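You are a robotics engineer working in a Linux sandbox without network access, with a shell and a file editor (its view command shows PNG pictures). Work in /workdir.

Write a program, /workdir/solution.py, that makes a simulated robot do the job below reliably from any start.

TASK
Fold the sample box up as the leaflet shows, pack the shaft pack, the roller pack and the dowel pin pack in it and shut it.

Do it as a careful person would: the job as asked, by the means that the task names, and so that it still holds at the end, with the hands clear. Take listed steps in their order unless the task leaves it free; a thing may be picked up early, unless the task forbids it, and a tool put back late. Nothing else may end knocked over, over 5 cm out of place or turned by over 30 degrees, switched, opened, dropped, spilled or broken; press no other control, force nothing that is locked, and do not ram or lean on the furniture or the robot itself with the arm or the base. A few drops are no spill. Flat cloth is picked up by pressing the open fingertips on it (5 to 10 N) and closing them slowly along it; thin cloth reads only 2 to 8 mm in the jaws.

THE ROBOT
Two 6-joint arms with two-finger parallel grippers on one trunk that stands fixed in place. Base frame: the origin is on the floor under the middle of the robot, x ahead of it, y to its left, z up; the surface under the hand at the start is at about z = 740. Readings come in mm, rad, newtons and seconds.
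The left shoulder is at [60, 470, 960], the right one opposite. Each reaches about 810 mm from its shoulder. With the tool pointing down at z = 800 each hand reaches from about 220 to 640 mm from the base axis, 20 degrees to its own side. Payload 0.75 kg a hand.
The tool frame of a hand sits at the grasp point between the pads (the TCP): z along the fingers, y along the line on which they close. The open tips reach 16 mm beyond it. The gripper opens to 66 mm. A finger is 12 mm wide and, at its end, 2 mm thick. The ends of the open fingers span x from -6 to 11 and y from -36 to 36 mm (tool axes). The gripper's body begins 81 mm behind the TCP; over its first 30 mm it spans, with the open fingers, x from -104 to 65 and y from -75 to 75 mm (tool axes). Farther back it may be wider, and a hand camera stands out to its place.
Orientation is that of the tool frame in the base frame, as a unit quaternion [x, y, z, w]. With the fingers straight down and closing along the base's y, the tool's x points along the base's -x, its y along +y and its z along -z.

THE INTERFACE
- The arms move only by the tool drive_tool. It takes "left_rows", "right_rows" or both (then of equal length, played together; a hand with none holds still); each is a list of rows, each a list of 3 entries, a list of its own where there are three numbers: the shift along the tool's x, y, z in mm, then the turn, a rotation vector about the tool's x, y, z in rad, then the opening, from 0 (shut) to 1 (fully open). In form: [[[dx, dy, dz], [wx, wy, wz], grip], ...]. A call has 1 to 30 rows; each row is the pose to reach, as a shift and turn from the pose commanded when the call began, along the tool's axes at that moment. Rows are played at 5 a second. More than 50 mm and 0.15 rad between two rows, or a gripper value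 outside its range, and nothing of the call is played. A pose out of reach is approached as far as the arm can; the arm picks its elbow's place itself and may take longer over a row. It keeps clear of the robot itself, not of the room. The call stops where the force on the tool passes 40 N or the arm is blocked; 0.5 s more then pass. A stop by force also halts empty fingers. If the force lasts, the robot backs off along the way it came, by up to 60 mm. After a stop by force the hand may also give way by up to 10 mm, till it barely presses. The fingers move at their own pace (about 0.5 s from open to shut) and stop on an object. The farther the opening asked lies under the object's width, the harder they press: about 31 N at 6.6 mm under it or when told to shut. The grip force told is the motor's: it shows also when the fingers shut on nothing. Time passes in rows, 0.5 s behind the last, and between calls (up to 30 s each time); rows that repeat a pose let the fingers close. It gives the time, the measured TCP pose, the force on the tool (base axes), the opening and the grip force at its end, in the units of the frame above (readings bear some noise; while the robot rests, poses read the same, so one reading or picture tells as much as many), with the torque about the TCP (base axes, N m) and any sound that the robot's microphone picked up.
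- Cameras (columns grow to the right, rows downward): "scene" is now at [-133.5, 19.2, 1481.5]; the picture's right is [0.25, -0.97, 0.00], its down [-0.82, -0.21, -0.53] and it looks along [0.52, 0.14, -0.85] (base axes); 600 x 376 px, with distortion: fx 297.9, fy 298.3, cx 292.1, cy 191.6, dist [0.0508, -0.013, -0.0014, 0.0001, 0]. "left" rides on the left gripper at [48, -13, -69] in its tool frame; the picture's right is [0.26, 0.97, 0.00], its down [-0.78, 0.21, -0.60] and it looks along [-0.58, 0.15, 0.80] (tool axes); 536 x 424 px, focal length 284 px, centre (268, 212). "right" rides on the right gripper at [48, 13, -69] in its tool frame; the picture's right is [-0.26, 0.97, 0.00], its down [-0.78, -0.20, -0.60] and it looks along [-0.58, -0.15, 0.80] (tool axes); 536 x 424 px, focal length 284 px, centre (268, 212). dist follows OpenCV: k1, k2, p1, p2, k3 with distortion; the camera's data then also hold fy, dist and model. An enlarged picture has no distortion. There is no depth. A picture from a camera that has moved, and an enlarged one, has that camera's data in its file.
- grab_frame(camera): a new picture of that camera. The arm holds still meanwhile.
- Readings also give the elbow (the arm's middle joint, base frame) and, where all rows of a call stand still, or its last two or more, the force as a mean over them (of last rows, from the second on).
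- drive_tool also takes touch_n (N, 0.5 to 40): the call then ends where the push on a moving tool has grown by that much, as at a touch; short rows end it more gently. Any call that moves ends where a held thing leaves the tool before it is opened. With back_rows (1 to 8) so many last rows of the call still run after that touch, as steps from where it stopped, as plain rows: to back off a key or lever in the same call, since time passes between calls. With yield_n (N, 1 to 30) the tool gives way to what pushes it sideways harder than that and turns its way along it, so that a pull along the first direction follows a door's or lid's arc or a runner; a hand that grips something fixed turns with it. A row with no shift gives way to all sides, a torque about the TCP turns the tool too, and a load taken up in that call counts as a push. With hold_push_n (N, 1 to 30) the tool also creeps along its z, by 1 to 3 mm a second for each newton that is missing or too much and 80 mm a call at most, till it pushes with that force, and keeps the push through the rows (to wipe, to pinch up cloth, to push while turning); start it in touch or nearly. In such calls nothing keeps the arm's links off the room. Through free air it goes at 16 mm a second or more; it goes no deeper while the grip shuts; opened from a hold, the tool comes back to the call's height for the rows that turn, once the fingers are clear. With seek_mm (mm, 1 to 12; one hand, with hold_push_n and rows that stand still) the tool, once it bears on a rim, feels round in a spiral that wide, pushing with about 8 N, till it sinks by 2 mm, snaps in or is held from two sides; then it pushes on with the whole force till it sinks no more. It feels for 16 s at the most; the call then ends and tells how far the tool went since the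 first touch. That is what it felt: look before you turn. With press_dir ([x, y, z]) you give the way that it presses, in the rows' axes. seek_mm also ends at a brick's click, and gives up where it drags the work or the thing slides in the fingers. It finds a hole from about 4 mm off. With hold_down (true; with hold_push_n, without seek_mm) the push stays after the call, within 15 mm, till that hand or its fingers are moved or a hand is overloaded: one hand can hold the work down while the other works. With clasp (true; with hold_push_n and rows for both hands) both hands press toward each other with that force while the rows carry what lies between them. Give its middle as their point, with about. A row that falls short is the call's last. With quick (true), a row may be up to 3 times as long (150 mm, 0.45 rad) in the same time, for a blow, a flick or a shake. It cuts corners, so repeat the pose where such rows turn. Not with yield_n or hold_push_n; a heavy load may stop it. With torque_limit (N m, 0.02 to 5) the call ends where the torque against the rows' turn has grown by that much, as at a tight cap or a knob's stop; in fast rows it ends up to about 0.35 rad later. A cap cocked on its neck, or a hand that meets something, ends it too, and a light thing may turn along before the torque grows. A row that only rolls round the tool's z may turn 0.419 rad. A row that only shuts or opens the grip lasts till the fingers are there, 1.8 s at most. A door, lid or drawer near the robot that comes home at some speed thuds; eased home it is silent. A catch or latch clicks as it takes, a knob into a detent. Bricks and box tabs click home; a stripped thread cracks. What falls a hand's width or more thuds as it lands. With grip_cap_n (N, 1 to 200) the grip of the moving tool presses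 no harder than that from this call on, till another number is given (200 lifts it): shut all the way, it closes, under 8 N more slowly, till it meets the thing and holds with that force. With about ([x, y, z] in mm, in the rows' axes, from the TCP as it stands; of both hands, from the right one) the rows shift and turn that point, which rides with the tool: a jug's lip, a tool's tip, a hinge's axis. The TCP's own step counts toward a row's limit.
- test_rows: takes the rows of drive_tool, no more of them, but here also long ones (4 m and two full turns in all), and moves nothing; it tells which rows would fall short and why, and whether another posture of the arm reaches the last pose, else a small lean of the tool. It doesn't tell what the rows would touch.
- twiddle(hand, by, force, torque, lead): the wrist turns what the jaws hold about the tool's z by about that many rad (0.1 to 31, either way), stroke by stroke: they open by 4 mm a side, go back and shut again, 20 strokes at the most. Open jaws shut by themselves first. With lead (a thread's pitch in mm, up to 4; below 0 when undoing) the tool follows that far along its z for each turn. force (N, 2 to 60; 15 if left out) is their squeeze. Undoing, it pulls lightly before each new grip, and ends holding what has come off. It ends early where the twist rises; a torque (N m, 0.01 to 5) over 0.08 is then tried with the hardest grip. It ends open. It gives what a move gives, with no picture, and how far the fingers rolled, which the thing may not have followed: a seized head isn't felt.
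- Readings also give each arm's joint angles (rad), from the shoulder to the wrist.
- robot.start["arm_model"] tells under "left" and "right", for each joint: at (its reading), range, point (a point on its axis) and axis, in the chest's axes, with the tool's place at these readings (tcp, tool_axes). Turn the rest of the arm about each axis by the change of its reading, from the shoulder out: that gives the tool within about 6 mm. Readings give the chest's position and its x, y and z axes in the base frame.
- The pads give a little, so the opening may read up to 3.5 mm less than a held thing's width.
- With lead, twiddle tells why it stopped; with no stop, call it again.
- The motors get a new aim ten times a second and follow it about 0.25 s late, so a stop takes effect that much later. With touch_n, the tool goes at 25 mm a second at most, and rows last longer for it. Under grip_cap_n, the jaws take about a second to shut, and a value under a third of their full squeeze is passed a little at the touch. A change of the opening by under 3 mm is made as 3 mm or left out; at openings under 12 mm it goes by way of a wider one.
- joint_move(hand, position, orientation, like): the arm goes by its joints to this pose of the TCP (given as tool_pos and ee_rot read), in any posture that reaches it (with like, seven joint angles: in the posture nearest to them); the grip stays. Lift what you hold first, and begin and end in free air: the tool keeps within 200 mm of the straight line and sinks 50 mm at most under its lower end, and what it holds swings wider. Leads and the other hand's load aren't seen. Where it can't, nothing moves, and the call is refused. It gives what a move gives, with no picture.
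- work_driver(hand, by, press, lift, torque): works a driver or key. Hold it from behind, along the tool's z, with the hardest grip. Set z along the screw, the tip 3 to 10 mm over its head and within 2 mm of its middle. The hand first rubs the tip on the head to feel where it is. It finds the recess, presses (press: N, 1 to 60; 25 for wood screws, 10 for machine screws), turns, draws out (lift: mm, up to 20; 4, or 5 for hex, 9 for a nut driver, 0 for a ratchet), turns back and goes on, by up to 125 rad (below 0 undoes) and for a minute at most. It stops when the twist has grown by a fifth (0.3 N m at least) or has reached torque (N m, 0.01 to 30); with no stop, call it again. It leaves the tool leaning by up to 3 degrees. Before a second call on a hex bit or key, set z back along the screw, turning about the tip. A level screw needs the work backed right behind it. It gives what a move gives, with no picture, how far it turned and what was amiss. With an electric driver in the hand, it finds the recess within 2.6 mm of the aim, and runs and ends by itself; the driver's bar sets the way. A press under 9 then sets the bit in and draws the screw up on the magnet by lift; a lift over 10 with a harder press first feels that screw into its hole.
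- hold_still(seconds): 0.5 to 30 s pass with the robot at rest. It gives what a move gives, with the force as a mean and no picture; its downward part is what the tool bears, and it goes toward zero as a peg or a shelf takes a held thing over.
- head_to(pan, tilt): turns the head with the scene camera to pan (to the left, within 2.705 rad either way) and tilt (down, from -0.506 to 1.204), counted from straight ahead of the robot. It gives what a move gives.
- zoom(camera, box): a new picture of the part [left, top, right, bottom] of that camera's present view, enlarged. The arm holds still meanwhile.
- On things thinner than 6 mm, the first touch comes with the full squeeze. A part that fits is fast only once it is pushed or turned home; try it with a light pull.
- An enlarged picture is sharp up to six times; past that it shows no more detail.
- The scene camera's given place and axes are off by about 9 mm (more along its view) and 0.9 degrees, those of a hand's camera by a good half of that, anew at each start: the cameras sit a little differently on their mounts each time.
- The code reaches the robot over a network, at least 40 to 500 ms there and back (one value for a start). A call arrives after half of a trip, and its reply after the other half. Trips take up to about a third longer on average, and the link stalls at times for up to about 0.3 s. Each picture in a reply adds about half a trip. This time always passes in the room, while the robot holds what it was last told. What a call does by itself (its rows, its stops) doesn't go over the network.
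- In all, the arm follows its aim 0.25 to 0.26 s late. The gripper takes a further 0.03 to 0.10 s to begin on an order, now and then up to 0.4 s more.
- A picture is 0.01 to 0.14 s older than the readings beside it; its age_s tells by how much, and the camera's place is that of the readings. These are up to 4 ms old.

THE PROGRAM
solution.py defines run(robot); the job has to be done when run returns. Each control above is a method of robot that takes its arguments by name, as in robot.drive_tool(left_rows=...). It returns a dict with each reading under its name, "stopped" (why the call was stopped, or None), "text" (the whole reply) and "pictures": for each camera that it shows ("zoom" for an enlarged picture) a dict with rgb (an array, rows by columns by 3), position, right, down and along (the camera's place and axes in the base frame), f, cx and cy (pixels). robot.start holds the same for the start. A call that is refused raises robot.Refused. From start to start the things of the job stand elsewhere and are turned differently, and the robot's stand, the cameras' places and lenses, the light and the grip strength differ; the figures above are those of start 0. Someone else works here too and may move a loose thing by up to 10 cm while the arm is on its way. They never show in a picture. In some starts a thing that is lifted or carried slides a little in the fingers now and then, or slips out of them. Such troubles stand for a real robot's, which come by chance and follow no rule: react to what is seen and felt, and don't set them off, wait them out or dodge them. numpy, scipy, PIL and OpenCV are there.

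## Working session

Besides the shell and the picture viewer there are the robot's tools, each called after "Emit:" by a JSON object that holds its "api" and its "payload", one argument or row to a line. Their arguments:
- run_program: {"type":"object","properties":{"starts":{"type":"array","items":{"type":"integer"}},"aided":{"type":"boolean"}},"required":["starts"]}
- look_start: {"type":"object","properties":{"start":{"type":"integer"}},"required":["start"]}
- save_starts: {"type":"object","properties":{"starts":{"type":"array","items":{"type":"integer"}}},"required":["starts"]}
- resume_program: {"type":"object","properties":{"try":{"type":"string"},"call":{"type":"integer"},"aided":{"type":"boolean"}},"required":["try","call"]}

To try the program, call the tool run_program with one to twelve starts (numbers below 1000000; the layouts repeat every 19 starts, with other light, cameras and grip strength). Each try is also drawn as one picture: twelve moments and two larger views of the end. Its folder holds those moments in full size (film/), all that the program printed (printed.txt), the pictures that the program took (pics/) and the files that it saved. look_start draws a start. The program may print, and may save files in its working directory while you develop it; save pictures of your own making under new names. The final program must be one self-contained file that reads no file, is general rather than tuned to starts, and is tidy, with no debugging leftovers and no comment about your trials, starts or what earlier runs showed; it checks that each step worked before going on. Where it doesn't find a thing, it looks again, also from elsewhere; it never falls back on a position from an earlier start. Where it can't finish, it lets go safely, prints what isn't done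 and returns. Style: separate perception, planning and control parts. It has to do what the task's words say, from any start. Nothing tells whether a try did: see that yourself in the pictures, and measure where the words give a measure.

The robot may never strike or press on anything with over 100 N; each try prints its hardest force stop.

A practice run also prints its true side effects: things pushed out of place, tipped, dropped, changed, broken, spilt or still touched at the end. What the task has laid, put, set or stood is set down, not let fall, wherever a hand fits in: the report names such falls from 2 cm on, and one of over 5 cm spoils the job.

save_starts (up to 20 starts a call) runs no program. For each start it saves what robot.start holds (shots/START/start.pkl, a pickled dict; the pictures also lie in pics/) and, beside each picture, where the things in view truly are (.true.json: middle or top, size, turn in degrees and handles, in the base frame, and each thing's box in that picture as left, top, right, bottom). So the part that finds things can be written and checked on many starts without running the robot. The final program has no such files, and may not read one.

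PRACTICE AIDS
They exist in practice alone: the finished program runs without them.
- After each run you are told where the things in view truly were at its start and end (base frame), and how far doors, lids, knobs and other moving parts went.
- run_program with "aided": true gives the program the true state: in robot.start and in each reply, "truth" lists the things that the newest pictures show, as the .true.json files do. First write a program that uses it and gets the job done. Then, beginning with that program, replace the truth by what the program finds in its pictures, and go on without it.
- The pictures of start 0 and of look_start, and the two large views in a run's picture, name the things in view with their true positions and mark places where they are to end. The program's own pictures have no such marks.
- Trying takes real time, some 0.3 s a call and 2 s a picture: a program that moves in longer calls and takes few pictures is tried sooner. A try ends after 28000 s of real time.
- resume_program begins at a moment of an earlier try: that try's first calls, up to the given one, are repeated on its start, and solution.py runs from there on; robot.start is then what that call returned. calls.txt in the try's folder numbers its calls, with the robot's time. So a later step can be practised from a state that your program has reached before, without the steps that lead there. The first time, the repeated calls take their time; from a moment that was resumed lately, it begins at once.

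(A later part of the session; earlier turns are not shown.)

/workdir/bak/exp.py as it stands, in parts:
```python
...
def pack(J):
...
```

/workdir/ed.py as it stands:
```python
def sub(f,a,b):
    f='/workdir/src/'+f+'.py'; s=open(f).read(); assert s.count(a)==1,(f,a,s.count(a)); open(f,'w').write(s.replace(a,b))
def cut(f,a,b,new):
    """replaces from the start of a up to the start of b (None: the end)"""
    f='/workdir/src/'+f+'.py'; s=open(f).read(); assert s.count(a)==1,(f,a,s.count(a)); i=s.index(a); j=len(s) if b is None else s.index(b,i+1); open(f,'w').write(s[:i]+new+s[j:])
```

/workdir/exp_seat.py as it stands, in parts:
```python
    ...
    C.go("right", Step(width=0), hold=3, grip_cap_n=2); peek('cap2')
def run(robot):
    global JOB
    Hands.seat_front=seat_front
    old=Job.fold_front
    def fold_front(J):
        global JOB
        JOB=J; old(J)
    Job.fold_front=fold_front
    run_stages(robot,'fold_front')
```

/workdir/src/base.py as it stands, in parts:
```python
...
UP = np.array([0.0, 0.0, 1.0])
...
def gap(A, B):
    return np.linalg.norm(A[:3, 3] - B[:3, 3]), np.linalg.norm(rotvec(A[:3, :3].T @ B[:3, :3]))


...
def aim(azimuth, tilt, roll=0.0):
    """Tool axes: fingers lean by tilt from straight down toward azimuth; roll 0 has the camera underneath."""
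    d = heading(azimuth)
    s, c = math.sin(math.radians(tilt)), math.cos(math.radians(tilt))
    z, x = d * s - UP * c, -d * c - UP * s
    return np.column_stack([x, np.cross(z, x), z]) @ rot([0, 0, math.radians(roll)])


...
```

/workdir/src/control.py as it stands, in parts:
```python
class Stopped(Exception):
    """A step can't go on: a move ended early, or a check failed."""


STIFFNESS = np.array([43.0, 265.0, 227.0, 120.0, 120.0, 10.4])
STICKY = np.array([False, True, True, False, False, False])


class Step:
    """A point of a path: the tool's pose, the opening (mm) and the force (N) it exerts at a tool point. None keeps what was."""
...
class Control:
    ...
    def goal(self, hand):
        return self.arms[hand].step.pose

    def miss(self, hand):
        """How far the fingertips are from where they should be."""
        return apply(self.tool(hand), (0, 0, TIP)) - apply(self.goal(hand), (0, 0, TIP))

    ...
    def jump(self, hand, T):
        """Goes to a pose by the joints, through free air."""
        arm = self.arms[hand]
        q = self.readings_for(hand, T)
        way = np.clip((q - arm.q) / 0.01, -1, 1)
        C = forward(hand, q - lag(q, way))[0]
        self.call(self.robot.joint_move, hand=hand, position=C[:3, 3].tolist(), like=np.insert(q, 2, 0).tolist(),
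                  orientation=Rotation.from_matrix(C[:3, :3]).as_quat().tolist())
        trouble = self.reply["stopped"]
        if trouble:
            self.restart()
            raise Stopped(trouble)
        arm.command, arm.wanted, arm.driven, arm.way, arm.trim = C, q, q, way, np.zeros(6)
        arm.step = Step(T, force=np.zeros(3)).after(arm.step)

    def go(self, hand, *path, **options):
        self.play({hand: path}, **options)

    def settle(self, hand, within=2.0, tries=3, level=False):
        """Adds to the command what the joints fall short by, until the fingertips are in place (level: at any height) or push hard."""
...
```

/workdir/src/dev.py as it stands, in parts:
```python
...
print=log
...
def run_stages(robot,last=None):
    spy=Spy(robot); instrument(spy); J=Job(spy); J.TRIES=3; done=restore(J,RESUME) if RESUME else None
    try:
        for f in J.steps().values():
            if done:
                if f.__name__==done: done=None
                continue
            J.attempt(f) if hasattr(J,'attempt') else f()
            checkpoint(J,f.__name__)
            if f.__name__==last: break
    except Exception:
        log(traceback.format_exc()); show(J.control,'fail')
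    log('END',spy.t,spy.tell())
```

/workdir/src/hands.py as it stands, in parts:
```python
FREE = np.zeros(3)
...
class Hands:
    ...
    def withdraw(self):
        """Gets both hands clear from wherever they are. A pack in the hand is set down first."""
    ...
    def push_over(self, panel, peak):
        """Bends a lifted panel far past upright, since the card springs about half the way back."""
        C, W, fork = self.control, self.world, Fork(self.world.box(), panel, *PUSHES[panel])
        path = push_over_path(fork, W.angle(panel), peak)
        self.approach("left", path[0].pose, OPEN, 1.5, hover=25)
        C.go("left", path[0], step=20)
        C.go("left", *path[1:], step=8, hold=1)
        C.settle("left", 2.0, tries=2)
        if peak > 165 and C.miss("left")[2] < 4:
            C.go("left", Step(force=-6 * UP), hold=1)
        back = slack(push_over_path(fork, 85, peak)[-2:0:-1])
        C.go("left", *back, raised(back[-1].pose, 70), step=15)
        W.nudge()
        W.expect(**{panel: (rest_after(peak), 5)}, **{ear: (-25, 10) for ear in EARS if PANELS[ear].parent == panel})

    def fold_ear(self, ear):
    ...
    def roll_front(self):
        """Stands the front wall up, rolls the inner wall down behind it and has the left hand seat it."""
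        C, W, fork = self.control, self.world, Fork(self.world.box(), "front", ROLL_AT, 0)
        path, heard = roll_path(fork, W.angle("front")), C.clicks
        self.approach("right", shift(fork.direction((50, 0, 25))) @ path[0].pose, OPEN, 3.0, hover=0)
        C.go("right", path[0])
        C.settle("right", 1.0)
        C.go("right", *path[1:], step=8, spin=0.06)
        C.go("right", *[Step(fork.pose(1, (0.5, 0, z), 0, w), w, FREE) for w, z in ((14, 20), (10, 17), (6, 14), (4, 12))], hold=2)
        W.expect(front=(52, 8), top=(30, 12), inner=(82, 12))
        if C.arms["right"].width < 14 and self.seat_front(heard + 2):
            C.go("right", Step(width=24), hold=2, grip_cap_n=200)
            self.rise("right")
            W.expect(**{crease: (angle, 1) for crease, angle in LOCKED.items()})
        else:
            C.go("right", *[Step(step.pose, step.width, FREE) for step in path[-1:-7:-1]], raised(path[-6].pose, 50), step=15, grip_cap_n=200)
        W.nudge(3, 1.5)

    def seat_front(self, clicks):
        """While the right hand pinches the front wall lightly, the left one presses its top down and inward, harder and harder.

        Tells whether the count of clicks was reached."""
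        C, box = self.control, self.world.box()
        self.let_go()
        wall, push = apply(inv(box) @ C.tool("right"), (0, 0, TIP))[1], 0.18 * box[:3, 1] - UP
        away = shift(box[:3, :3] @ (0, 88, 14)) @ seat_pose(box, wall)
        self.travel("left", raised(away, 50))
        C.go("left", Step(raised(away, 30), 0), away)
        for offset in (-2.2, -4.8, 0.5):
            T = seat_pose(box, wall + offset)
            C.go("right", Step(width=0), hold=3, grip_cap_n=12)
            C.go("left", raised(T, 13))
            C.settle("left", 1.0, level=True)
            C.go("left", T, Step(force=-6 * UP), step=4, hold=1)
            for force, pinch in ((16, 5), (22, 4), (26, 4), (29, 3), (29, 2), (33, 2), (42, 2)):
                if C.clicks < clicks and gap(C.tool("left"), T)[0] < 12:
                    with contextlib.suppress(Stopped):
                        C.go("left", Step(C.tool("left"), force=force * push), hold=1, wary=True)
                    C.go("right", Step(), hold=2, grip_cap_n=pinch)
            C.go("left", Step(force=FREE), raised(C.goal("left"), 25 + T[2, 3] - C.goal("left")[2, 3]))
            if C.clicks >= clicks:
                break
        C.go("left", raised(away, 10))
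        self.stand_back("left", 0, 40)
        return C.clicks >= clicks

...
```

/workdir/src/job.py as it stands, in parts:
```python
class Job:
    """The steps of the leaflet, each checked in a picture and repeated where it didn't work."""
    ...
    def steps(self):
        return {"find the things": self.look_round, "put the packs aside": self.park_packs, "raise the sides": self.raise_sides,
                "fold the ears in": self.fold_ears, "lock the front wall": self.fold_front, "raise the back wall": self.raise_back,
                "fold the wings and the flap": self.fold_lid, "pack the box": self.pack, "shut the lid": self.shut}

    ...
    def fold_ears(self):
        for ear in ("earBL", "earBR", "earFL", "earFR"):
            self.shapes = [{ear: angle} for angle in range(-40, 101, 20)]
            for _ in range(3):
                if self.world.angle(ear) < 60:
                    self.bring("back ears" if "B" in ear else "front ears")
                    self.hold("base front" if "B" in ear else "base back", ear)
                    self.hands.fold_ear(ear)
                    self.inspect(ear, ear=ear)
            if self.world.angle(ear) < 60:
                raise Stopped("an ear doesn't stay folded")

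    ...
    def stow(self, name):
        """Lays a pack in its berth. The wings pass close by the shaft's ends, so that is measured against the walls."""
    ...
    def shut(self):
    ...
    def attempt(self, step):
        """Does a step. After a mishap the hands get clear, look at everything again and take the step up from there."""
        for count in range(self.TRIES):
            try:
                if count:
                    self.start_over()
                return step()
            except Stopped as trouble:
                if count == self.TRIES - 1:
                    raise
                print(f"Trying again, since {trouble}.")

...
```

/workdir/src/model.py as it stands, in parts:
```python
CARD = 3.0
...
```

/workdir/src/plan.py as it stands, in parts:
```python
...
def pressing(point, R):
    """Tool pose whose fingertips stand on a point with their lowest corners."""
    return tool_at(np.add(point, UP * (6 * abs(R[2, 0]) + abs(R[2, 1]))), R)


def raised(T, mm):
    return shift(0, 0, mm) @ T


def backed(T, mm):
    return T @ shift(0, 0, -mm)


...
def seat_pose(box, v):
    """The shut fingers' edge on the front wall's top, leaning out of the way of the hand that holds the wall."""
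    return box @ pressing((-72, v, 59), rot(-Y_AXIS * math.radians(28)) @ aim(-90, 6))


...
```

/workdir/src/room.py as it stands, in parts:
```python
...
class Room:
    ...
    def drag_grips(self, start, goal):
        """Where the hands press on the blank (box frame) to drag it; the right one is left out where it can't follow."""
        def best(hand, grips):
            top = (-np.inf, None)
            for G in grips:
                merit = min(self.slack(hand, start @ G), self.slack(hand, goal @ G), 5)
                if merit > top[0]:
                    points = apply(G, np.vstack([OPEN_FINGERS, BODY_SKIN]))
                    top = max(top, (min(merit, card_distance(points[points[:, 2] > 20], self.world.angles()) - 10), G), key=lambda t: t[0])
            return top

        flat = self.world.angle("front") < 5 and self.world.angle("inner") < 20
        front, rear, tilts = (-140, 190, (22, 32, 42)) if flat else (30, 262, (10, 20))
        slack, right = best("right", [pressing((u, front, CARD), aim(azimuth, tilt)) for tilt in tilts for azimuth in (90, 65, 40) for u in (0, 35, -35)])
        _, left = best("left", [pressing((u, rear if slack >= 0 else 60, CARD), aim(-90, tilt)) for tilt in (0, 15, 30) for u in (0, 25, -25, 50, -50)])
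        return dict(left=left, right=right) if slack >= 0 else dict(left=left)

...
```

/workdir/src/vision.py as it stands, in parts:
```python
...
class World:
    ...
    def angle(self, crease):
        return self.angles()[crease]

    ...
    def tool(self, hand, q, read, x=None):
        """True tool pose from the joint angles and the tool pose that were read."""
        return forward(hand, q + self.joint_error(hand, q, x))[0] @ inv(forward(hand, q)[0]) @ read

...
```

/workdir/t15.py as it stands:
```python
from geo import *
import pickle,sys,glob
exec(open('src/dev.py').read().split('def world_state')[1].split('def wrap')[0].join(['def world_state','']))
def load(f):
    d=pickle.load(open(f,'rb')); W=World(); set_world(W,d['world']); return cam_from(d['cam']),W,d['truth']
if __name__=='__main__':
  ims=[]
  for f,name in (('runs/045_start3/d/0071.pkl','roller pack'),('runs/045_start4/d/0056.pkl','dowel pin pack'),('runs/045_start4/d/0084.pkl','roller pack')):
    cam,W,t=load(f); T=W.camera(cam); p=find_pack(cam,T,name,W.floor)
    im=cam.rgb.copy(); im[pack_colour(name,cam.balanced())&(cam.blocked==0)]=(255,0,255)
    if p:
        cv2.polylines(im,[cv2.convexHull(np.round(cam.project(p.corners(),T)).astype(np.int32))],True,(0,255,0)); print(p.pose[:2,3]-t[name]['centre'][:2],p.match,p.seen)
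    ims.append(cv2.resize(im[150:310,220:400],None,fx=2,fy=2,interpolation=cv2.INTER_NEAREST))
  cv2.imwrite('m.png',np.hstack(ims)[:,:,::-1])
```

```bash
cd /workdir && X=zzz W=130 ./mv_ 60 32 405 427 40 | grep -v "^ #\|EXTRA"; sed -n 145,196p src/plan.py; sed -n 270,315p src/vision.py
```

```text
> lift_edge sideL 14 #162 t=213
 .164 1736 l tip=[-120.6 35.5 14.4] d=[-0.6 0.5 -0.] f=[-0.3 1. 1.] w=66.0 F=5 g=0.1
 .165 1737 l tip=[-120.7 35.4 3.5] d=[-0.7 0.4 1.] f=[0.3 -0.1 -16.1] w=66.0 F=24 g=0.3
 .166 1740 l tip=[-119.1 36.3 2.7] d=[-0.5 0.9 0.3] f=[3.9 1.9 -23.2] w=60.9 F=30 g=12.8
 .167 1743 l tip=[-114.2 38.8 19.7] d=[-2. 2.6 -1.6] f=[5.2 -1.3 -29.5] w=51.3 F=30 g=10.6
 .168 1745 l tip=[-112.7 38.5 23.1] d=[-0.4 2.3 -1.2] f=[0.4 -1.2 -0.5] w=55.4 F=6 g=0.0
 .169 1746 l tip=[-96.8 37.3 121.7] d=[0.8 1.2 0.2] f=[1.1 -2.1 -1.7] w=65.6 F=5 g=0.0
> hold base front #171 t=229
 .173 1681 r tip=[0. -60.7 22.6] d=[0. -0.7 0.7] f=[-1.2 -1.6 2.4] w=2.0 F=8 g=0.1
 .174 1681 r tip=[0.2 -60.8 9.2] d=[0.2 -0.8 2.3] f=[-2.1 -2.5 -16.] w=2.0 F=22 g=0.1
> push_over sideL 163.768115942029 #176 t=235
 .178 1754 l tip=[-122.1 51.1 32.8] d=[-2.3 1.8 1.5] f=[2.1 -3.3 -3.5] w=65.6 F=4 g=0.1
 .179 1754 l tip=[-122.8 52.1 29.8] d=[-3.1 2.8 -1.5] f=[-0.1 0.2 0.] w=65.6 F=5 g=0.1
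 .180 1754 l tip=[-119.4 50.4 29.8] d=[0.3 1.1 -1.5] f=[0. -0.1 0.6] w=65.6 F=8 g=0.0
 .181 1755 l tip=[-118.2 47.3 8.8] d=[1.6 -2. 2.5] f=[0.3 -0.7 -2.3] w=65.6 F=4 g=0.0
 .182 1756 l tip=[-29.4 48.7 24.2] d=[-4.8 -0.6 7.9] f=[11.4 -8.6 -23.3] w=66.0 F=35 g=1.3
 .183 1761 l tip=[-68.4 50.8 113.4] d=[0.1 1.6 -0.7] f=[0.7 -1.2 -0.3] w=65.6 F=5 g=0.0
> push_over sideL 174 #185 t=250
 .187 1754 l tip=[-84. 49.7 67.5] d=[-0.4 0.4 0.4] f=[1. -1.6 -1.7] w=65.6 F=4 g=0.1
 .188 1755 l tip=[-84.6 49.6 42.1] d=[-1. 0.3 -0.1] f=[1.1 -1.9 -2.2] w=65.6 F=5 g=0.0
 .190 950 r tip=[-0.3 -62.1 9.1] d=[1.5 -1.6 2.2] f=[-1.5 -1.4 -17.1] w=2.0 F=22 g=0.1
 .192 950 r tip=[0.5 -62.6 9.1] d=[2.2 -2.1 2.3] f=[-1.9 -1.7 -17.] w=2.0 F=23 g=0.1
 .192 1756 l tip=[-23.5 50.3 19.3] d=[-0. -0.1 0.2] f=[-3.4 3.9 2.9] w=66.0 F=6 g=1.1
 .192 1756 l tip=[-23.5 50.3 19.3] d=[-0. -0.1 0.2] f=[-3.4 3.9 2.9] w=66.0 F=6 g=1.1
Trying again, since stopped in row 2 (left hand): the force on the tool passed its limit at 40 N (the readings are from after the 
> withdraw #192 t=262
 .193 1657 l tip=[-22.6 59.2 57.8] d=[0.7 -0.5 -0.1] f=[-1.1 1.2 0.4] w=65.6 F=12 g=0.0
 .194 1658 l tip=[-21.6 59.4 161.4] d=[1.7 -0.3 1.4] f=[-1.3 1.4 -0.6] w=65.6 F=6 g=0.1
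 .195 1657 r tip=[-2.4 -82.9 38.1] d=[-2.7 -1. -3.8] f=[0. -0.2 2.6] w=2.0 F=10 g=0.1
 .196 1658 r tip=[-0.2 -82.5 157.9] d=[-0.5 -0.5 -2.1] f=[0.7 0.6 1.8] w=2.0 F=6 g=0.1
 .198 1642 r tip=[-29.1 -246.2 104.3] d=[-2.8 -2.2 -0.3] f=[3.2 2.5 -2.3] w=65.6 F=7 g=0.1
 .200 1662 l tip=[-155. 549.5 243.7] d=[-1.3 -1.1 -0.3] f=[1.8 0.4 -1.] w=65.6 F=7 g=0.2
 .202 1662 r tip=[-151. -568.7 243.2] d=[-1.6 0.6 -0.8] f=[-0.2 -0. 2.1] w=65.6 F=7 g=0.0
    pinch = [Step(fork.pose(1, anchor, 0, w), w, np.zeros(3)) for w in np.linspace(OPEN, 16.5, 7)]
    return round_hinge(np.array([2.0, 0, 8]), 1, EAR_TURN), sweep, pinch


def on_inner_wall(front, top, inner, distance):
    """A point on the inner wall's outer face for these three crease angles, in the front crease's frame."""
    return WALL * spoke(front) + 7 * spoke(front + top) + under(distance, front + top + inner)


def curl_path(fork):
    """The lower finger wedges under the inner wall's edge and takes the front wall part of the way up."""
    points = [np.array([118.0, 0, 0.5]), np.array([96.0, 0, 1.0])] + [under(85, a) for a in (12, 28, 42, 56, 64)]
    return pushing(fork, 1, [(p, -35, OPEN) for p in points], 0.8)


def knee_path(fork, front):
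    """Folds the inner wall back onto the front wall. The shut fingers' overhanging face keeps the front wall down."""
    stations = []
    for angles, tilt in (((front, 0, 10), -8), ((front * 0.7, 6, 30), -4), ((front * 0.3, 10, 55), 0), ((0, 12, 85), 0), ((0, 12, 115), 0),
                         ((0, 12, 145), 0), ((0, 24, 157), 0)):
        face = max(sum(angles), 115 + tilt)
        stations.append((on_inner_wall(*angles, 50.5) - 16 * spoke(face) + 2 * spoke(face - 90), tilt, 3.0))
    return pushing(fork, -1, [(stations[0][0] + 12 * X_AXIS, -8, 3.0)] + stations, 1.0)


def roll_path(fork, front):
    """The outer finger wedges the front wall up from this angle and holds it there while the inner one rolls the inner wall down."""
    if front < 28:
        stations = [(np.array([72.0, 0, 0.5]), -42, OPEN), (np.array([50.0, 0, 1.5]), -42, OPEN)]
    else:
        stations = [(under(r, front - 12), -45, OPEN) for r in (72, 47)]
    raising = ((22, 47, -44), (45, 48, -48), (65, 49, -48), (80, 47, -45), (88, 43, -42))
    stations += [(under(r, a), tilt, OPEN) for a, r, tilt in raising if a > front - 8]
    for top, inner, tilt in ((10, 85, -36), (25, 95, -27), (38, 102, -17), (52, 108, -8), (60, 110, -3)):
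        point = on_inner_wall(89, top, inner, 39)
        width = (CARD / 2 - point[0]) / spoke(tilt)[0]
        stations.append((point + width * spoke(tilt), tilt, width))
    return pushing(fork, 1, stations, 0.8)


def seat_pose(box, v):
    """The shut fingers' edge on the front wall's top, leaning out of the way of the hand that holds the wall."""
    return box @ pressing((-72, v, 59), rot(-Y_AXIS * math.radians(28)) @ aim(-90, 6))


def back_path(fork):
    """The lower finger wedges under the flap and carries the lid up till the back wall stands."""
    points = [np.array([262.0, 0, 0.5]), np.array([236.0, 0, 1.0])] + [under(r, a) for r, a in ((218, 5), (203, 14), (195, 26))]
    points += [under(192, a) for a in np.linspace(38, 90, 5)]
    return pushing(fork, 1, [(p, -42, OPEN) for p in points], 0.5)


        return self.tool(cam.hand, cam.q, cam.T, x) @ delta(x[self.ARM[cam.hand]][6:12])

    def guess_ear(self, cam, ear):
        """An ear shows against other card only: takes the angle at which its cut edges show best."""
        T, angles = inv(self.box()) @ self.camera(cam), self.angles()
        self.expect(**{ear: (max(range(-48, 125, 4), key=lambda a: rim_contrast(cam, T, fold({**angles, ear: a}), ear)), 5)})

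    def guess_shape(self, cam, shapes):
        """Takes the one of these sets of crease angles whose outline covers the card's colour best, unless the expected one does about as well."""
        T, angles = inv(self.box()) @ self.camera(cam), self.angles()
        card = card_colour(cam.smooth) * (cam.blocked == 0)

        def cover(shape):
            return card[silhouette(cam, T, fold({**angles, **shape})) > 0].sum()

        best = max(shapes, key=cover)
        if cover(best) < cover({}) + 0.02 * abs(cover({})):
            best = {crease: angles[crease] for crease in best}
        self.expect(**{crease: (angle, max(self.sigma(crease), 7)) for crease, angle in best.items()})

    def see_box(self, cam):
        """Fits the box in a picture and takes the result in, if enough of the rim was found."""
        T0, angles = inv(self.box()) @ self.camera(cam), self.x[self.FOLDS].copy()
        free = np.flatnonzero(np.diag(self.P)[self.FOLDS] > 0.01)

        def observed(x):
            D = inv(T0) @ inv(self.box(x)) @ self.camera(cam, x)
            return np.r_[D[:3, 3], rotvec(D[:3, :3]), (x[self.FOLDS] - angles)[free]]

        def state(y):
            bent = angles.copy()
            bent[free] += y[6:]
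            return T0 @ delta(y), dict(zip(CREASES, bent.tolist()))

        H = self.jacobian(observed)
        noise = [0.5] * 3 + [0.0015] * 3 if cam.hand else [0.3] * 3 + [0.0004] * 3
        S = H @ self.P @ H.T + np.diag(np.square(noise + [0.3] * len(free)))
        fit = fit_rim(cam, state, np.linalg.cholesky(S))
        if fit is None or fit["score"] < 0.57 or fit["count"] < 25 or fit["surprise"] > 70:
            return None
        K = self.P @ H.T @ np.linalg.inv(S)
        self.x = self.x + K @ fit["y"]
        self.P = self.P - K @ (S - fit["cov"]) @ K.T
        self.P = (self.P + self.P.T) / 2
        return fit
```

```bash
cd /workdir && cat mv_; grep -E "^   \.(40[6-9]|41[0-9]|42[0-6]) " runs/060_start32/log.txt | tr -s ' ' | cut -c1-130
```

```text
#!/bin/bash
# mv_ RUN START from to: log with single moves
sed -n "/$3/,/$4/p" /workdir/runs/$(printf %03d $1)_start$2/log.txt | sed -E "s/ (${X:-side|ear[BF]})[LR]=[-0-9~\/]+//g; s/ +/ /g; s/\[ /[/g; s/ \]/]/g; s/ [a-z_]+:([0-9]+)/ \1/" | cut -c1-${W:-130} | head -${5:-40}
 .406 seat_front:1846 r tip=[ 34.5 -78.8 23.7] d=[-1.3 -0.7 -0.3] f=[ 1.6 1.5 -0.8] w=8.5 F=6 g=20.1
 .407 seat_front:1847 l tip=[-71. -61.1 87. ] d=[-10.4 -5.8 2.2] f=[0.4 2.2 0.2] w=0.0 F=6 g=0.0
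 .408 seat_front:1850 l tip=[-83.4 4.3 82.7] d=[-11.4 -6.6 -1.3] f=[0.4 3.1 1.7] w=0.0 F=13 g=0.0
 .409 stand_back:1640 l tip=[-83.3 4.2 104.7] d=[-11.3 -6.7 -0.2] f=[0.8 2.5 0.9] w=0.0 F=7 g=0.1
 .411 stand_back:1642 l tip=[-29. 166.1 104. ] d=[-2.7 2.1 -0.7] f=[ 2.4 -2.2 -1.1] w=66.0 F=10 g=0.1
 .412 roll_front:1823 r tip=[ 28.7 -61.7 110.3] d=[-1.3 -1.7 -6.2] f=[-1. -1. 4.1] w=65.6 F=6 g=0.0
 .420 drag:1705 l tip=[-25. 60.6 23.6] d=[0. 0.6 2.6] f=[-0.2 0.1 -1.7] w=66.0 F=6 g=0.0
 .421 drag:1705 l tip=[-21.9 61.1 7.6] d=[3.1 1.1 1.6] f=[-3.4 3.4 -3.3] w=65.6 F=10 g=0.1
 .422 drag:1711 l tip=[-21.6 60.5 7.9] d=[3.4 4.2 1.9] f=[ 1.3 -4.6 -9.2] w=66.0 F=15 g=0.2
 .423 drag:1713 l tip=[-21.7 58.1 7.9] d=[3.2 1.8 2. ] f=[-1.3 -1.9 -6.4] w=66.0 F=15 g=0.0
 .424 drag:1713 l tip=[-21.7 57.4 7.8] d=[3.3 1.1 1.8] f=[-0.1 -4.1 -6.7] w=66.0 F=15 g=0.0
 .425 drag:1715 l tip=[-20.9 57.1 107.6] d=[ 1.1 -0.3 -0.4] f=[-0.7 1. 2.4] w=66.0 F=6 g=0.1
```

```bash
cd /workdir && python3 - <<'E'
from ed import *
sub('control','''    """A step can't go on: a move ended early, or a check failed."""
''','''    """A step can't go on: a move ended early, or a check failed."""


class Strained(Stopped):
    """A move ended because the hand presses as hard as the robot lets it."""
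''')
sub('control','''                    raise Stopped(trouble)
                rest =''','''                    raise (Strained if "passed its limit" in trouble else Stopped)(trouble)
                rest =''')
sub('hands','''        C.go("left", *path[1:], step=8, hold=1)
        C.settle("left", 2.0, tries=2)
        if peak > 165 and C.miss("left")[2] < 4:
            C.go("left", Step(force=-6 * UP), hold=1)
''','''        try:
            C.go("left", *path[1:], step=8, hold=1)
            C.settle("left", 2.0, tries=2)
            if peak > 165 and C.miss("left")[2] < 4:
                C.go("left", Step(force=-6 * UP), hold=1)
        except Strained:
            if gap(C.tool("left"), path[-1].pose)[0] > 25:
                raise
''')
sub('hands','((14, 20), (10, 17), (6, 14), (4, 12))], hold=2)','((14, 20), (9.5, 17), (5, 14), (5, 12))], hold=2)')
sub('hands','''        for offset in (-2.2, -4.8, 0.5):
            T = seat_pose(box, wall + offset)
            C.go("right", Step(width=0), hold=3, grip_cap_n=12)
''','''        for offset, light in ((-2.2, 8.8), (-4.8, 9.3), (0.5, 8.5)):
            T = seat_pose(box, wall + offset)
            C.go("right", Step(width=5), hold=1)
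''')
sub('hands','''            for force, pinch in ((16, 5), (22, 4), (26, 4), (29, 3), (29, 2), (33, 2), (42, 2)):''','''            for force in (16, 22, 26, 29, 33, 42):''')
sub('hands','''                    C.go("right", Step(), hold=2, grip_cap_n=pinch)
            C.go("left", Step(force=FREE), raised(C.goal("left"), 25 + T[2, 3] - C.goal("left")[2, 3]))
''','''                    C.go("right", Step(width=light), hold=2)
            C.go("left", Step(force=FREE), backed(raised(C.goal("left"), 8 + T[2, 3] - C.goal("left")[2, 3]), 14))
''')
sub('hands','''Step(width=24), hold=2, grip_cap_n=200)''','''Step(width=24), hold=2)''')
sub('hands','''raised(path[-6].pose, 50), step=15, grip_cap_n=200)''','''raised(path[-6].pose, 50), step=15)''')
sub('room','''        _, left = best("left", [pressing((u, rear if slack >= 0 else 60, CARD), aim(-90, tilt)) for tilt in (0, 15, 30) for u in (0, 25, -25, 50, -50)])
''','''        spots = itertools.product([rear] if slack >= 0 else [60, 112], (0, 15, 30), (0, 25, -25, 50, -50))
        _, left = best("left", [pressing((u, v, CARD), aim(-90, tilt)) for v, tilt, u in spots])
''')
sub('job','''            for _ in range(3):
                if self.world.angle(ear) < 60:
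''','''            for enough in (72, 72, 60):
                if self.world.angle(ear) < enough:
''')
sub('job','''            except Stopped as trouble:
                if count == self.TRIES - 1:
                    raise
''','''            except (Stopped, self.robot.Refused, np.linalg.LinAlgError) as trouble:
                if count == self.TRIES - 1:
                    raise Stopped(str(trouble)) from None
''')
open('/workdir/src/main.py','w').write('''

def run(robot):
    job = Job(robot)
    to_do = job.steps()
    try:
        for name, step in list(to_do.items()):
            job.attempt(step)
            del to_do[name]
        print("The box is folded, packed and shut.")
    except Stopped as trouble:
        print(f"Stopped, since {trouble}. Not done: {', '.join(to_do)}.")
        with contextlib.suppress(Stopped):
            job.hands.withdraw()
''')
E
cat mk dr; grep -h "guess ear" runs/060*/log.txt runs/057*/log.txt | awk '{print $3-$5, $5}' | sort -n | awk '{printf "%s/%s ", $1,$2}'; ./dr 3 8 13
```

```text
#!/usr/bin/env python3
"""mk exp.py [run-number stage]: builds solution.py (with a checkpoint embedded for resume_program)"""
import sys,glob,base64,zlib,pickle,subprocess,os
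os.chdir('/workdir')
blob=None
if len(sys.argv)>2:
    f=glob.glob(f'runs/{int(sys.argv[2]):03d}_*/ck_{sys.argv[3]}.pkl'); f=[x for x in f if len(sys.argv)<5 or f'start{sys.argv[4]}/' in x][0]
    raw=open(f,'rb').read(); blob=base64.b64encode(zlib.compress(raw)).decode(); print('resume',os.path.dirname(f),'call',pickle.loads(raw)['n'])
parts=['base','model','vision','survey','eyes','control','plan','room','hands','job','dev']
src=''.join(open(f'src/{p}.py').read() for p in parts if os.path.exists(f'src/{p}.py'))+f'RESUME={blob!r}\n'+open(sys.argv[1]).read()
open('solution.py','w').write(src); compile(src,'solution.py','exec'); subprocess.run('date')
#!/bin/bash
cd /workdir; echo "$@" | tr ' ' '\n' | OMP_NUM_THREADS=1 xargs -P2 -I{} sh -c 'python3 dry.py {} > /tmp/dry_{}.txt 2>&1'; for s in "$@"; do cat /tmp/dry_$s.txt; done
-5.9/85.9 -4.9/84.9 -4.3/84.3 -4.2/84.2 -3.3/83.3 -3.1/87.1 -3.1/87.1 -3/83.0 -2.6/86.6 -2.4/86.4 -2.3/86.3 -2.3/90.3 -1.8/85.8 -1.7/85.7 -1.6/85.6 -1.6/85.6 -1.3/85.3 -1.1/85.1 -1.1/85.1 -1.1/85.1 -1/-31.0 -1/85.0 -1/85.0 -0.8/84.8 -0.8/84.8 -0.6/84.6 -0.4/84.4 -0.4/84.4 -0.4/84.4 -0.3/84.3 0/84.0 0.5/83.5 0.5/87.5 1.3/82.7 1.6/86.4 1.6/86.4 1.7/-5.7 1.7/86.3 1.7/86.3 1.7/86.3 1.9/86.1 2.2/85.8 2.4/85.6 3.1/84.9 5.2/86.8 5.4/86.6 6/86.0 6.3/85.7 7.2/84.8 8.2/83.8 111/-31.0 121.7/-5.7 start 3
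  unsurveyed {'left': 0, 'right': 1}
  move dow [228, -235, -16] -> [280, -284, 0] ([-32, 0, 0], 66, 0, np.True_)
  move rol [276, -150, -6] -> [379, -277, 0] ([0, 0, 0], 66, 0, np.True_)
  move sha [461, -165, -92] -> [526, -274, 0] ([0, 0, 0], 66, 0, np.True_)
  stand [399, 155, -13] ['sideR', 'sideL', 'back ears'] 12 1s
  stand [401, 6, 3] ['front ears', 'front'] 10 1s
  stand [353, -43, 2] ['packs', 'lid'] 16 0s
  sim s 962
start 8
  unsurveyed {'left': 0, 'right': 2}
  move rol [487, -61, -93] -> [391, -275, 0] ([-8, 0, 0], 66, 45, np.True_)
  move sha [360, 72, 2] -> [538, -272, 0] ([24, 0, 0], 66, 75, np.True_)
  move dow [596, -116, -76] -> [292, -282, 0] ([-16, -10, -12], 66, 75, np.True_)
  stand [411, 157, 0] ['sideR', 'sideL', 'back ears'] 16 2s
  stand [401, 7, 3] ['front ears', 'front'] 11 1s
  stand [373, -55, 3] ['packs', 'lid'] 16 0s
  sim s 1000
start 13
  unsurveyed {'left': 0, 'right': 1}
  move rol [302, -178, -113] -> [307, -277, 0] ([0, 0, 0], 66, 0, np.True_)
  move dow [271, -68, -140] -> [400, -284, 0] ([0, 0, 0], 66, 0, np.True_)
  move sha [524, -1, 161] -> [538, -274, 0] ([-8, 20, 0], 48, 75, np.True_)
  stand [406, 5, 1] ['sideL', 'back ears', 'front ears', 'front'] 10 3s
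  stand [367, -52, 1] ['packs', 'lid'] 16 0s
  sim s 965
```

```bash
cd /workdir && grep -n "guess ear.* / -" runs/060*/log.txt runs/057*/log.txt; cat t17.py
```

```text
runs/057_start22/log.txt:185:  guess earBL 116.0 / -5.7
runs/057_start22/log.txt:188:  guess earBL -4.0 / -5.7
runs/057_start23/log.txt:191:  guess earBL 80.0 / -31.0
runs/057_start23/log.txt:194:  guess earBL -32.0 / -31.0
from t15 import *
import re
C=np.arange(-60,125,4)
for d in sorted(glob.glob('runs/047*')):
    last=None;out=[]
    for l in open(d+'/log.txt'):
        m=re.match(r'> (fold_ear|push_over) (\w+)',l)
        if m: last=m[2] if m[1]=='fold_ear' else 'earB'+m[2][-1]
        m=re.match(r'  #(\d+) t=\d+ (fold_ears|bend)',l)
        if m:
            cam,W,t=load(f'{d}/d/{int(m[1]):04d}.pkl')
            nm={'B':'back','F':'front'}[last[3]];tt=t.get(f"{'left' if last[4]=='L' else 'right'} {nm} ear")
            T=inv(W.box())@W.camera(cam);sc=np.array([rim_contrast(cam,T,fold({**W.angles(),last:a}),last) for a in C])
            k=sc.argmax(); other=sc[(C>45)!=(C[k]>45)].max()
            out.append(f"{last[3:]} {C[k]}/{tt and round(tt['now'])} {sc[k]:.2f}:{other:.2f}")
    print(d,' | '.join(out[:11]))
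```

```bash
cd /workdir && sed -n 176,192p runs/057_start22/log.txt | tr -s ' ' | cut -c1-170; sed -n 183,197p runs/057_start23/log.txt | tr -s ' '| cut -c1-170; sed -n 98,116p src/vision.py; sed -n 128,148p src/plan.py; grep -n "EAR_TURN\b.*=\|EAR_SWEEP.*=" src/plan.py
```

```text
> fold_ear earBL #192 t=271
 .194 fold_ear:1739 l tip=[-108.6 109.8 14.7] d=[-0.1 0.7 2.6] f=[ 0.8 -0.6 -0.9] w=65.9
 .195 fold_ear:1740 l tip=[-21.5 65.4 12.6] d=[-4. -1.7 0.5] f=[ 1.4 -0.9 0. ] w=65.9
 .196 fold_ear:1741 l tip=[-54.1 119.6 81.6] d=[-4.6 1.4 -0.6] f=[ 3. -1.5 -1.2] w=65.9
 .197 fold_ear:1744 l tip=[-98.8 132.2 36.2] d=[-0. 3.1 1.2] f=[-1.3 -0.9 0.1] w=30.0
 .198 fold_ear:1745 l tip=[-83.6 47.9 34.4] d=[-4.8 -0.2 -0.5] f=[ 0.3 -0.8 1.8] w=47.6
 .199 fold_ear:1746 l tip=[-79.5 47.3 35.2] d=[-0.8 -0.9 0.3] f=[ 0.2 -0.4 2.4] w=47.6
 .200 fold_ear:1747 l tip=[-91.4 43.8 37.1] d=[ 0.9 1.1 -0.5] f=[-1.7 0.7 3.3] w=16.8
 .201 fold_ear:1748 l tip=[-70.1 43.1 111.5] d=[-2.6 0.4 -1. ] f=[ 0.5 -0.2 2.5] w=65.5
 guess earBL 116.0 / -5.7
 #203 t=293 fold_ears:2115 left NOFIT [417.6 165.3 -11.9] err=[-34.4 49.3 1.1] sideR=89/91 earBR=-39 earFR=-39/-27 sideL=95~3 earBL=116~5/-6 earFL=-42
 #205 t=293 find_box:808 scene s=0.86 n=181 z=3 [451.3 110.9 -13.5] err=[-0.7 -5.1 -0.5] sideR=89/91 earBR=-39 earFR=-39/-27 sideL=95~2 earBL=86~8/-6 earFL=-40
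 guess earBL -4.0 / -5.7
 #206 t=293 fold_ears:2115 left s=0.93 n=113 z=1 [451.3 110.4 -13.6] err=[-0.7 -5.6 -0.6] sideR=89/91 earBR=-38 earFR=-39/-27 sideL=94 earBL=-5 earFL=-40
 stand [400.6 3.2 2.1] ['back ears', 'front ears', 'front'] 14
 .207 stand_back:1613 r tip=[-45.6 -1.1 159.3] d=[ 8.3 10.9 54.3] f=[ 0.5 2.9 -20.7] w=2.7
 .209 stand_back:1615 r tip=[ -27.9 -247.8 103.2] d=[-1.6 -3.8 -1.4] f=[1.3 2.8 0.6] w=65.9
 .203 fold_ear:1740 l tip=[-19.5 65.9 11.7] d=[-2. -1.2 -0.4] f=[ 0.8 -0.8 -0. ] w=66.1
 .204 fold_ear:1741 l tip=[-50. 117.3 81.3] d=[-0.5 -0.8 -0.8] f=[ 0.7 0. -1. ] w=66.1
 .205 fold_ear:1744 l tip=[-98.4 128.3 36.8] d=[ 0.4 -0.8 1.9] f=[ 0.4 0.2 -1.6] w=30.1
 .206 fold_ear:1745 l tip=[-82. 47.5 35.6] d=[-3.2 -0.6 0.7] f=[-0.9 0.7 3. ] w=47.9
 .207 fold_ear:1746 l tip=[-80.8 46.8 34.7] d=[-2. -1.3 -0.2] f=[-0.1 0.4 0.8] w=47.9
 .208 fold_ear:1746 l tip=[-78.8 49.6 33.7] d=[ 0. 1.5 -1.2] f=[ 1. -0.9 1.2] w=47.9
 .209 fold_ear:1747 l tip=[-94. 43.5 34.8] d=[-1.8 0.8 -2.7] f=[-3.6 3.9 9.6] w=17.1
 .210 fold_ear:1748 l tip=[-67. 44.6 113.1] d=[0.5 1.9 0.5] f=[ 0.6 -1.1 -1.5] w=66.1
 guess earBL 80.0 / -31.0
 #212 t=348 fold_ears:2115 left NOFIT [409.3 166.1 1.6] err=[-57.7 17.1 8.6] sideR=88/90 earBR=-38 earFR=-37 sideL=95~3 earBL=80~5/-31 earFL=-41
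 #214 t=348 find_box:808 scene s=0.87 n=167 z=1 [461.3 149.8 -6.2] err=[-5.7 0.8 0.8] sideR=88/90 earBR=-37 earFR=-38 sideL=95~2 earBL=86~8/-31 earFL=-40
 guess earBL -32.0 / -31.0
 #215 t=348 fold_ears:2115 left s=0.86 n=94 z=3 [460.5 149.5 -6.2] err=[-6.5 0.5 0.8] sideR=88/90 earBR=-37 earFR=-38 sideL=95 earBL=-32~5 earFL=-41
 stand [418.1 49.5 -5.9] ['back ears', 'front ears'] 16
 .216 stand_back:1613 r tip=[-41.3 -37.1 159.7] d=[ 8.7 8.4 54.7] f=[ -4.7 -9.4 -15.9] w=1.4
    return mask


def rim_contrast(cam, T, frames, panel):
    """Mean contrast across a panel's raised cut edges, where the camera would see them against other card."""
    own = (RIM_PANEL == panel) & RIM_CUT
    points = apply(frames[panel], RIM_POINT[own] + UP * CARD / 2)
    px = cam.project(points, T)
    along = cam.project(points + RIM_ALONG[own] @ frames[panel][:3, :3].T, T) - px
    length = np.linalg.norm(along, axis=1, keepdims=True) + 1e-9
    scale = cam.f[0] / np.maximum(apply(inv(T), points)[:, 2:], 25)
    across = along[:, ::-1] * [1, -1] / length * scale
    profile = sample(cam.smooth, px[:, None] + np.linspace(-4, 4, 17)[:, None] * across[:, None])
    red = profile[:, 2:-2, 0] + 12
    contrast = np.minimum(1 - red.min(1) / red.max(1), 0.35) * (card_colour(profile[:, [0, -1]]).min(1) > 0)
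    weight = (length / scale)[:, 0] * cam.open_at(px) * (points[:, 2] > 15) * ~hidden_by_card(T[:3, 3], points, RIM_PANEL[own], frames)
    return float(contrast @ weight / (weight.sum() + 2))


def pushing(fork, finger, stations, force):
    """A path through stations (point, tilt, opening) on which that fingertip pushes ahead."""
    points = [s[0] for s in stations]
    pushes = [np.zeros(3)] + [force * unit(b - a) for a, b in zip(points, points[1:])]
    return [Step(fork.pose(finger, p, t, w), w, fork.direction(f), fork.finger(finger, w)) for (p, t, w), f in zip(stations, pushes)]


def ear_paths(box, ear, side_angle):
    """The outer fingertip turns an ear in, the inner one sweeps it on, and both pinch it against its side wall."""
    fork = Fork(box, PANELS[ear].parent, 0, 90 * SIDE[worker(ear)], 26)
    way = np.sign(fork.frame[:3, 1] @ box[:3, 1]) * (1 if "B" in ear else -1)

    def round_hinge(hinge, finger, stations):
        return pushing(fork, finger, [(hinge + (out, way * (78.5 + beyond), 0), 0, width) for out, beyond, width in stations], 1.0)

    sweep = round_hinge(51 * spoke(side_angle) - 20 * UP, -1, EAR_SWEEP)
    anchor = np.append(4.0, apply(inv(fork.frame) @ sweep[-1].pose, (0, 0, TIP))[1:])
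    pinch = [Step(fork.pose(1, anchor, 0, w), w, np.zeros(3)) for w in np.linspace(OPEN, 16.5, 7)]
    return round_hinge(np.array([2.0, 0, 8]), 1, EAR_TURN), sweep, pinch


124:EAR_TURN = ((43, 36, 66), (24, 45, 66), (2, 47, 66), (-16, 45, 66), (-32, 36, 66), (-43, 22, 66), (-48, 6, 66), (-48, -6, 66))
125:EAR_SWEEP = ((-8, 56, 30), (-22, 38, 36), (-32, 20, 46), (-38, 2, 52), (-39, -14, 52), (-37, -25, 48))
```

```bash
cd /workdir && sed -i 's/J.TRIES=3; //' src/dev.py && cat exp.py && ./mk exp.py
```

```text
def run(robot): run_stages(robot)
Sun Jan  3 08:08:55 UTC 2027
```

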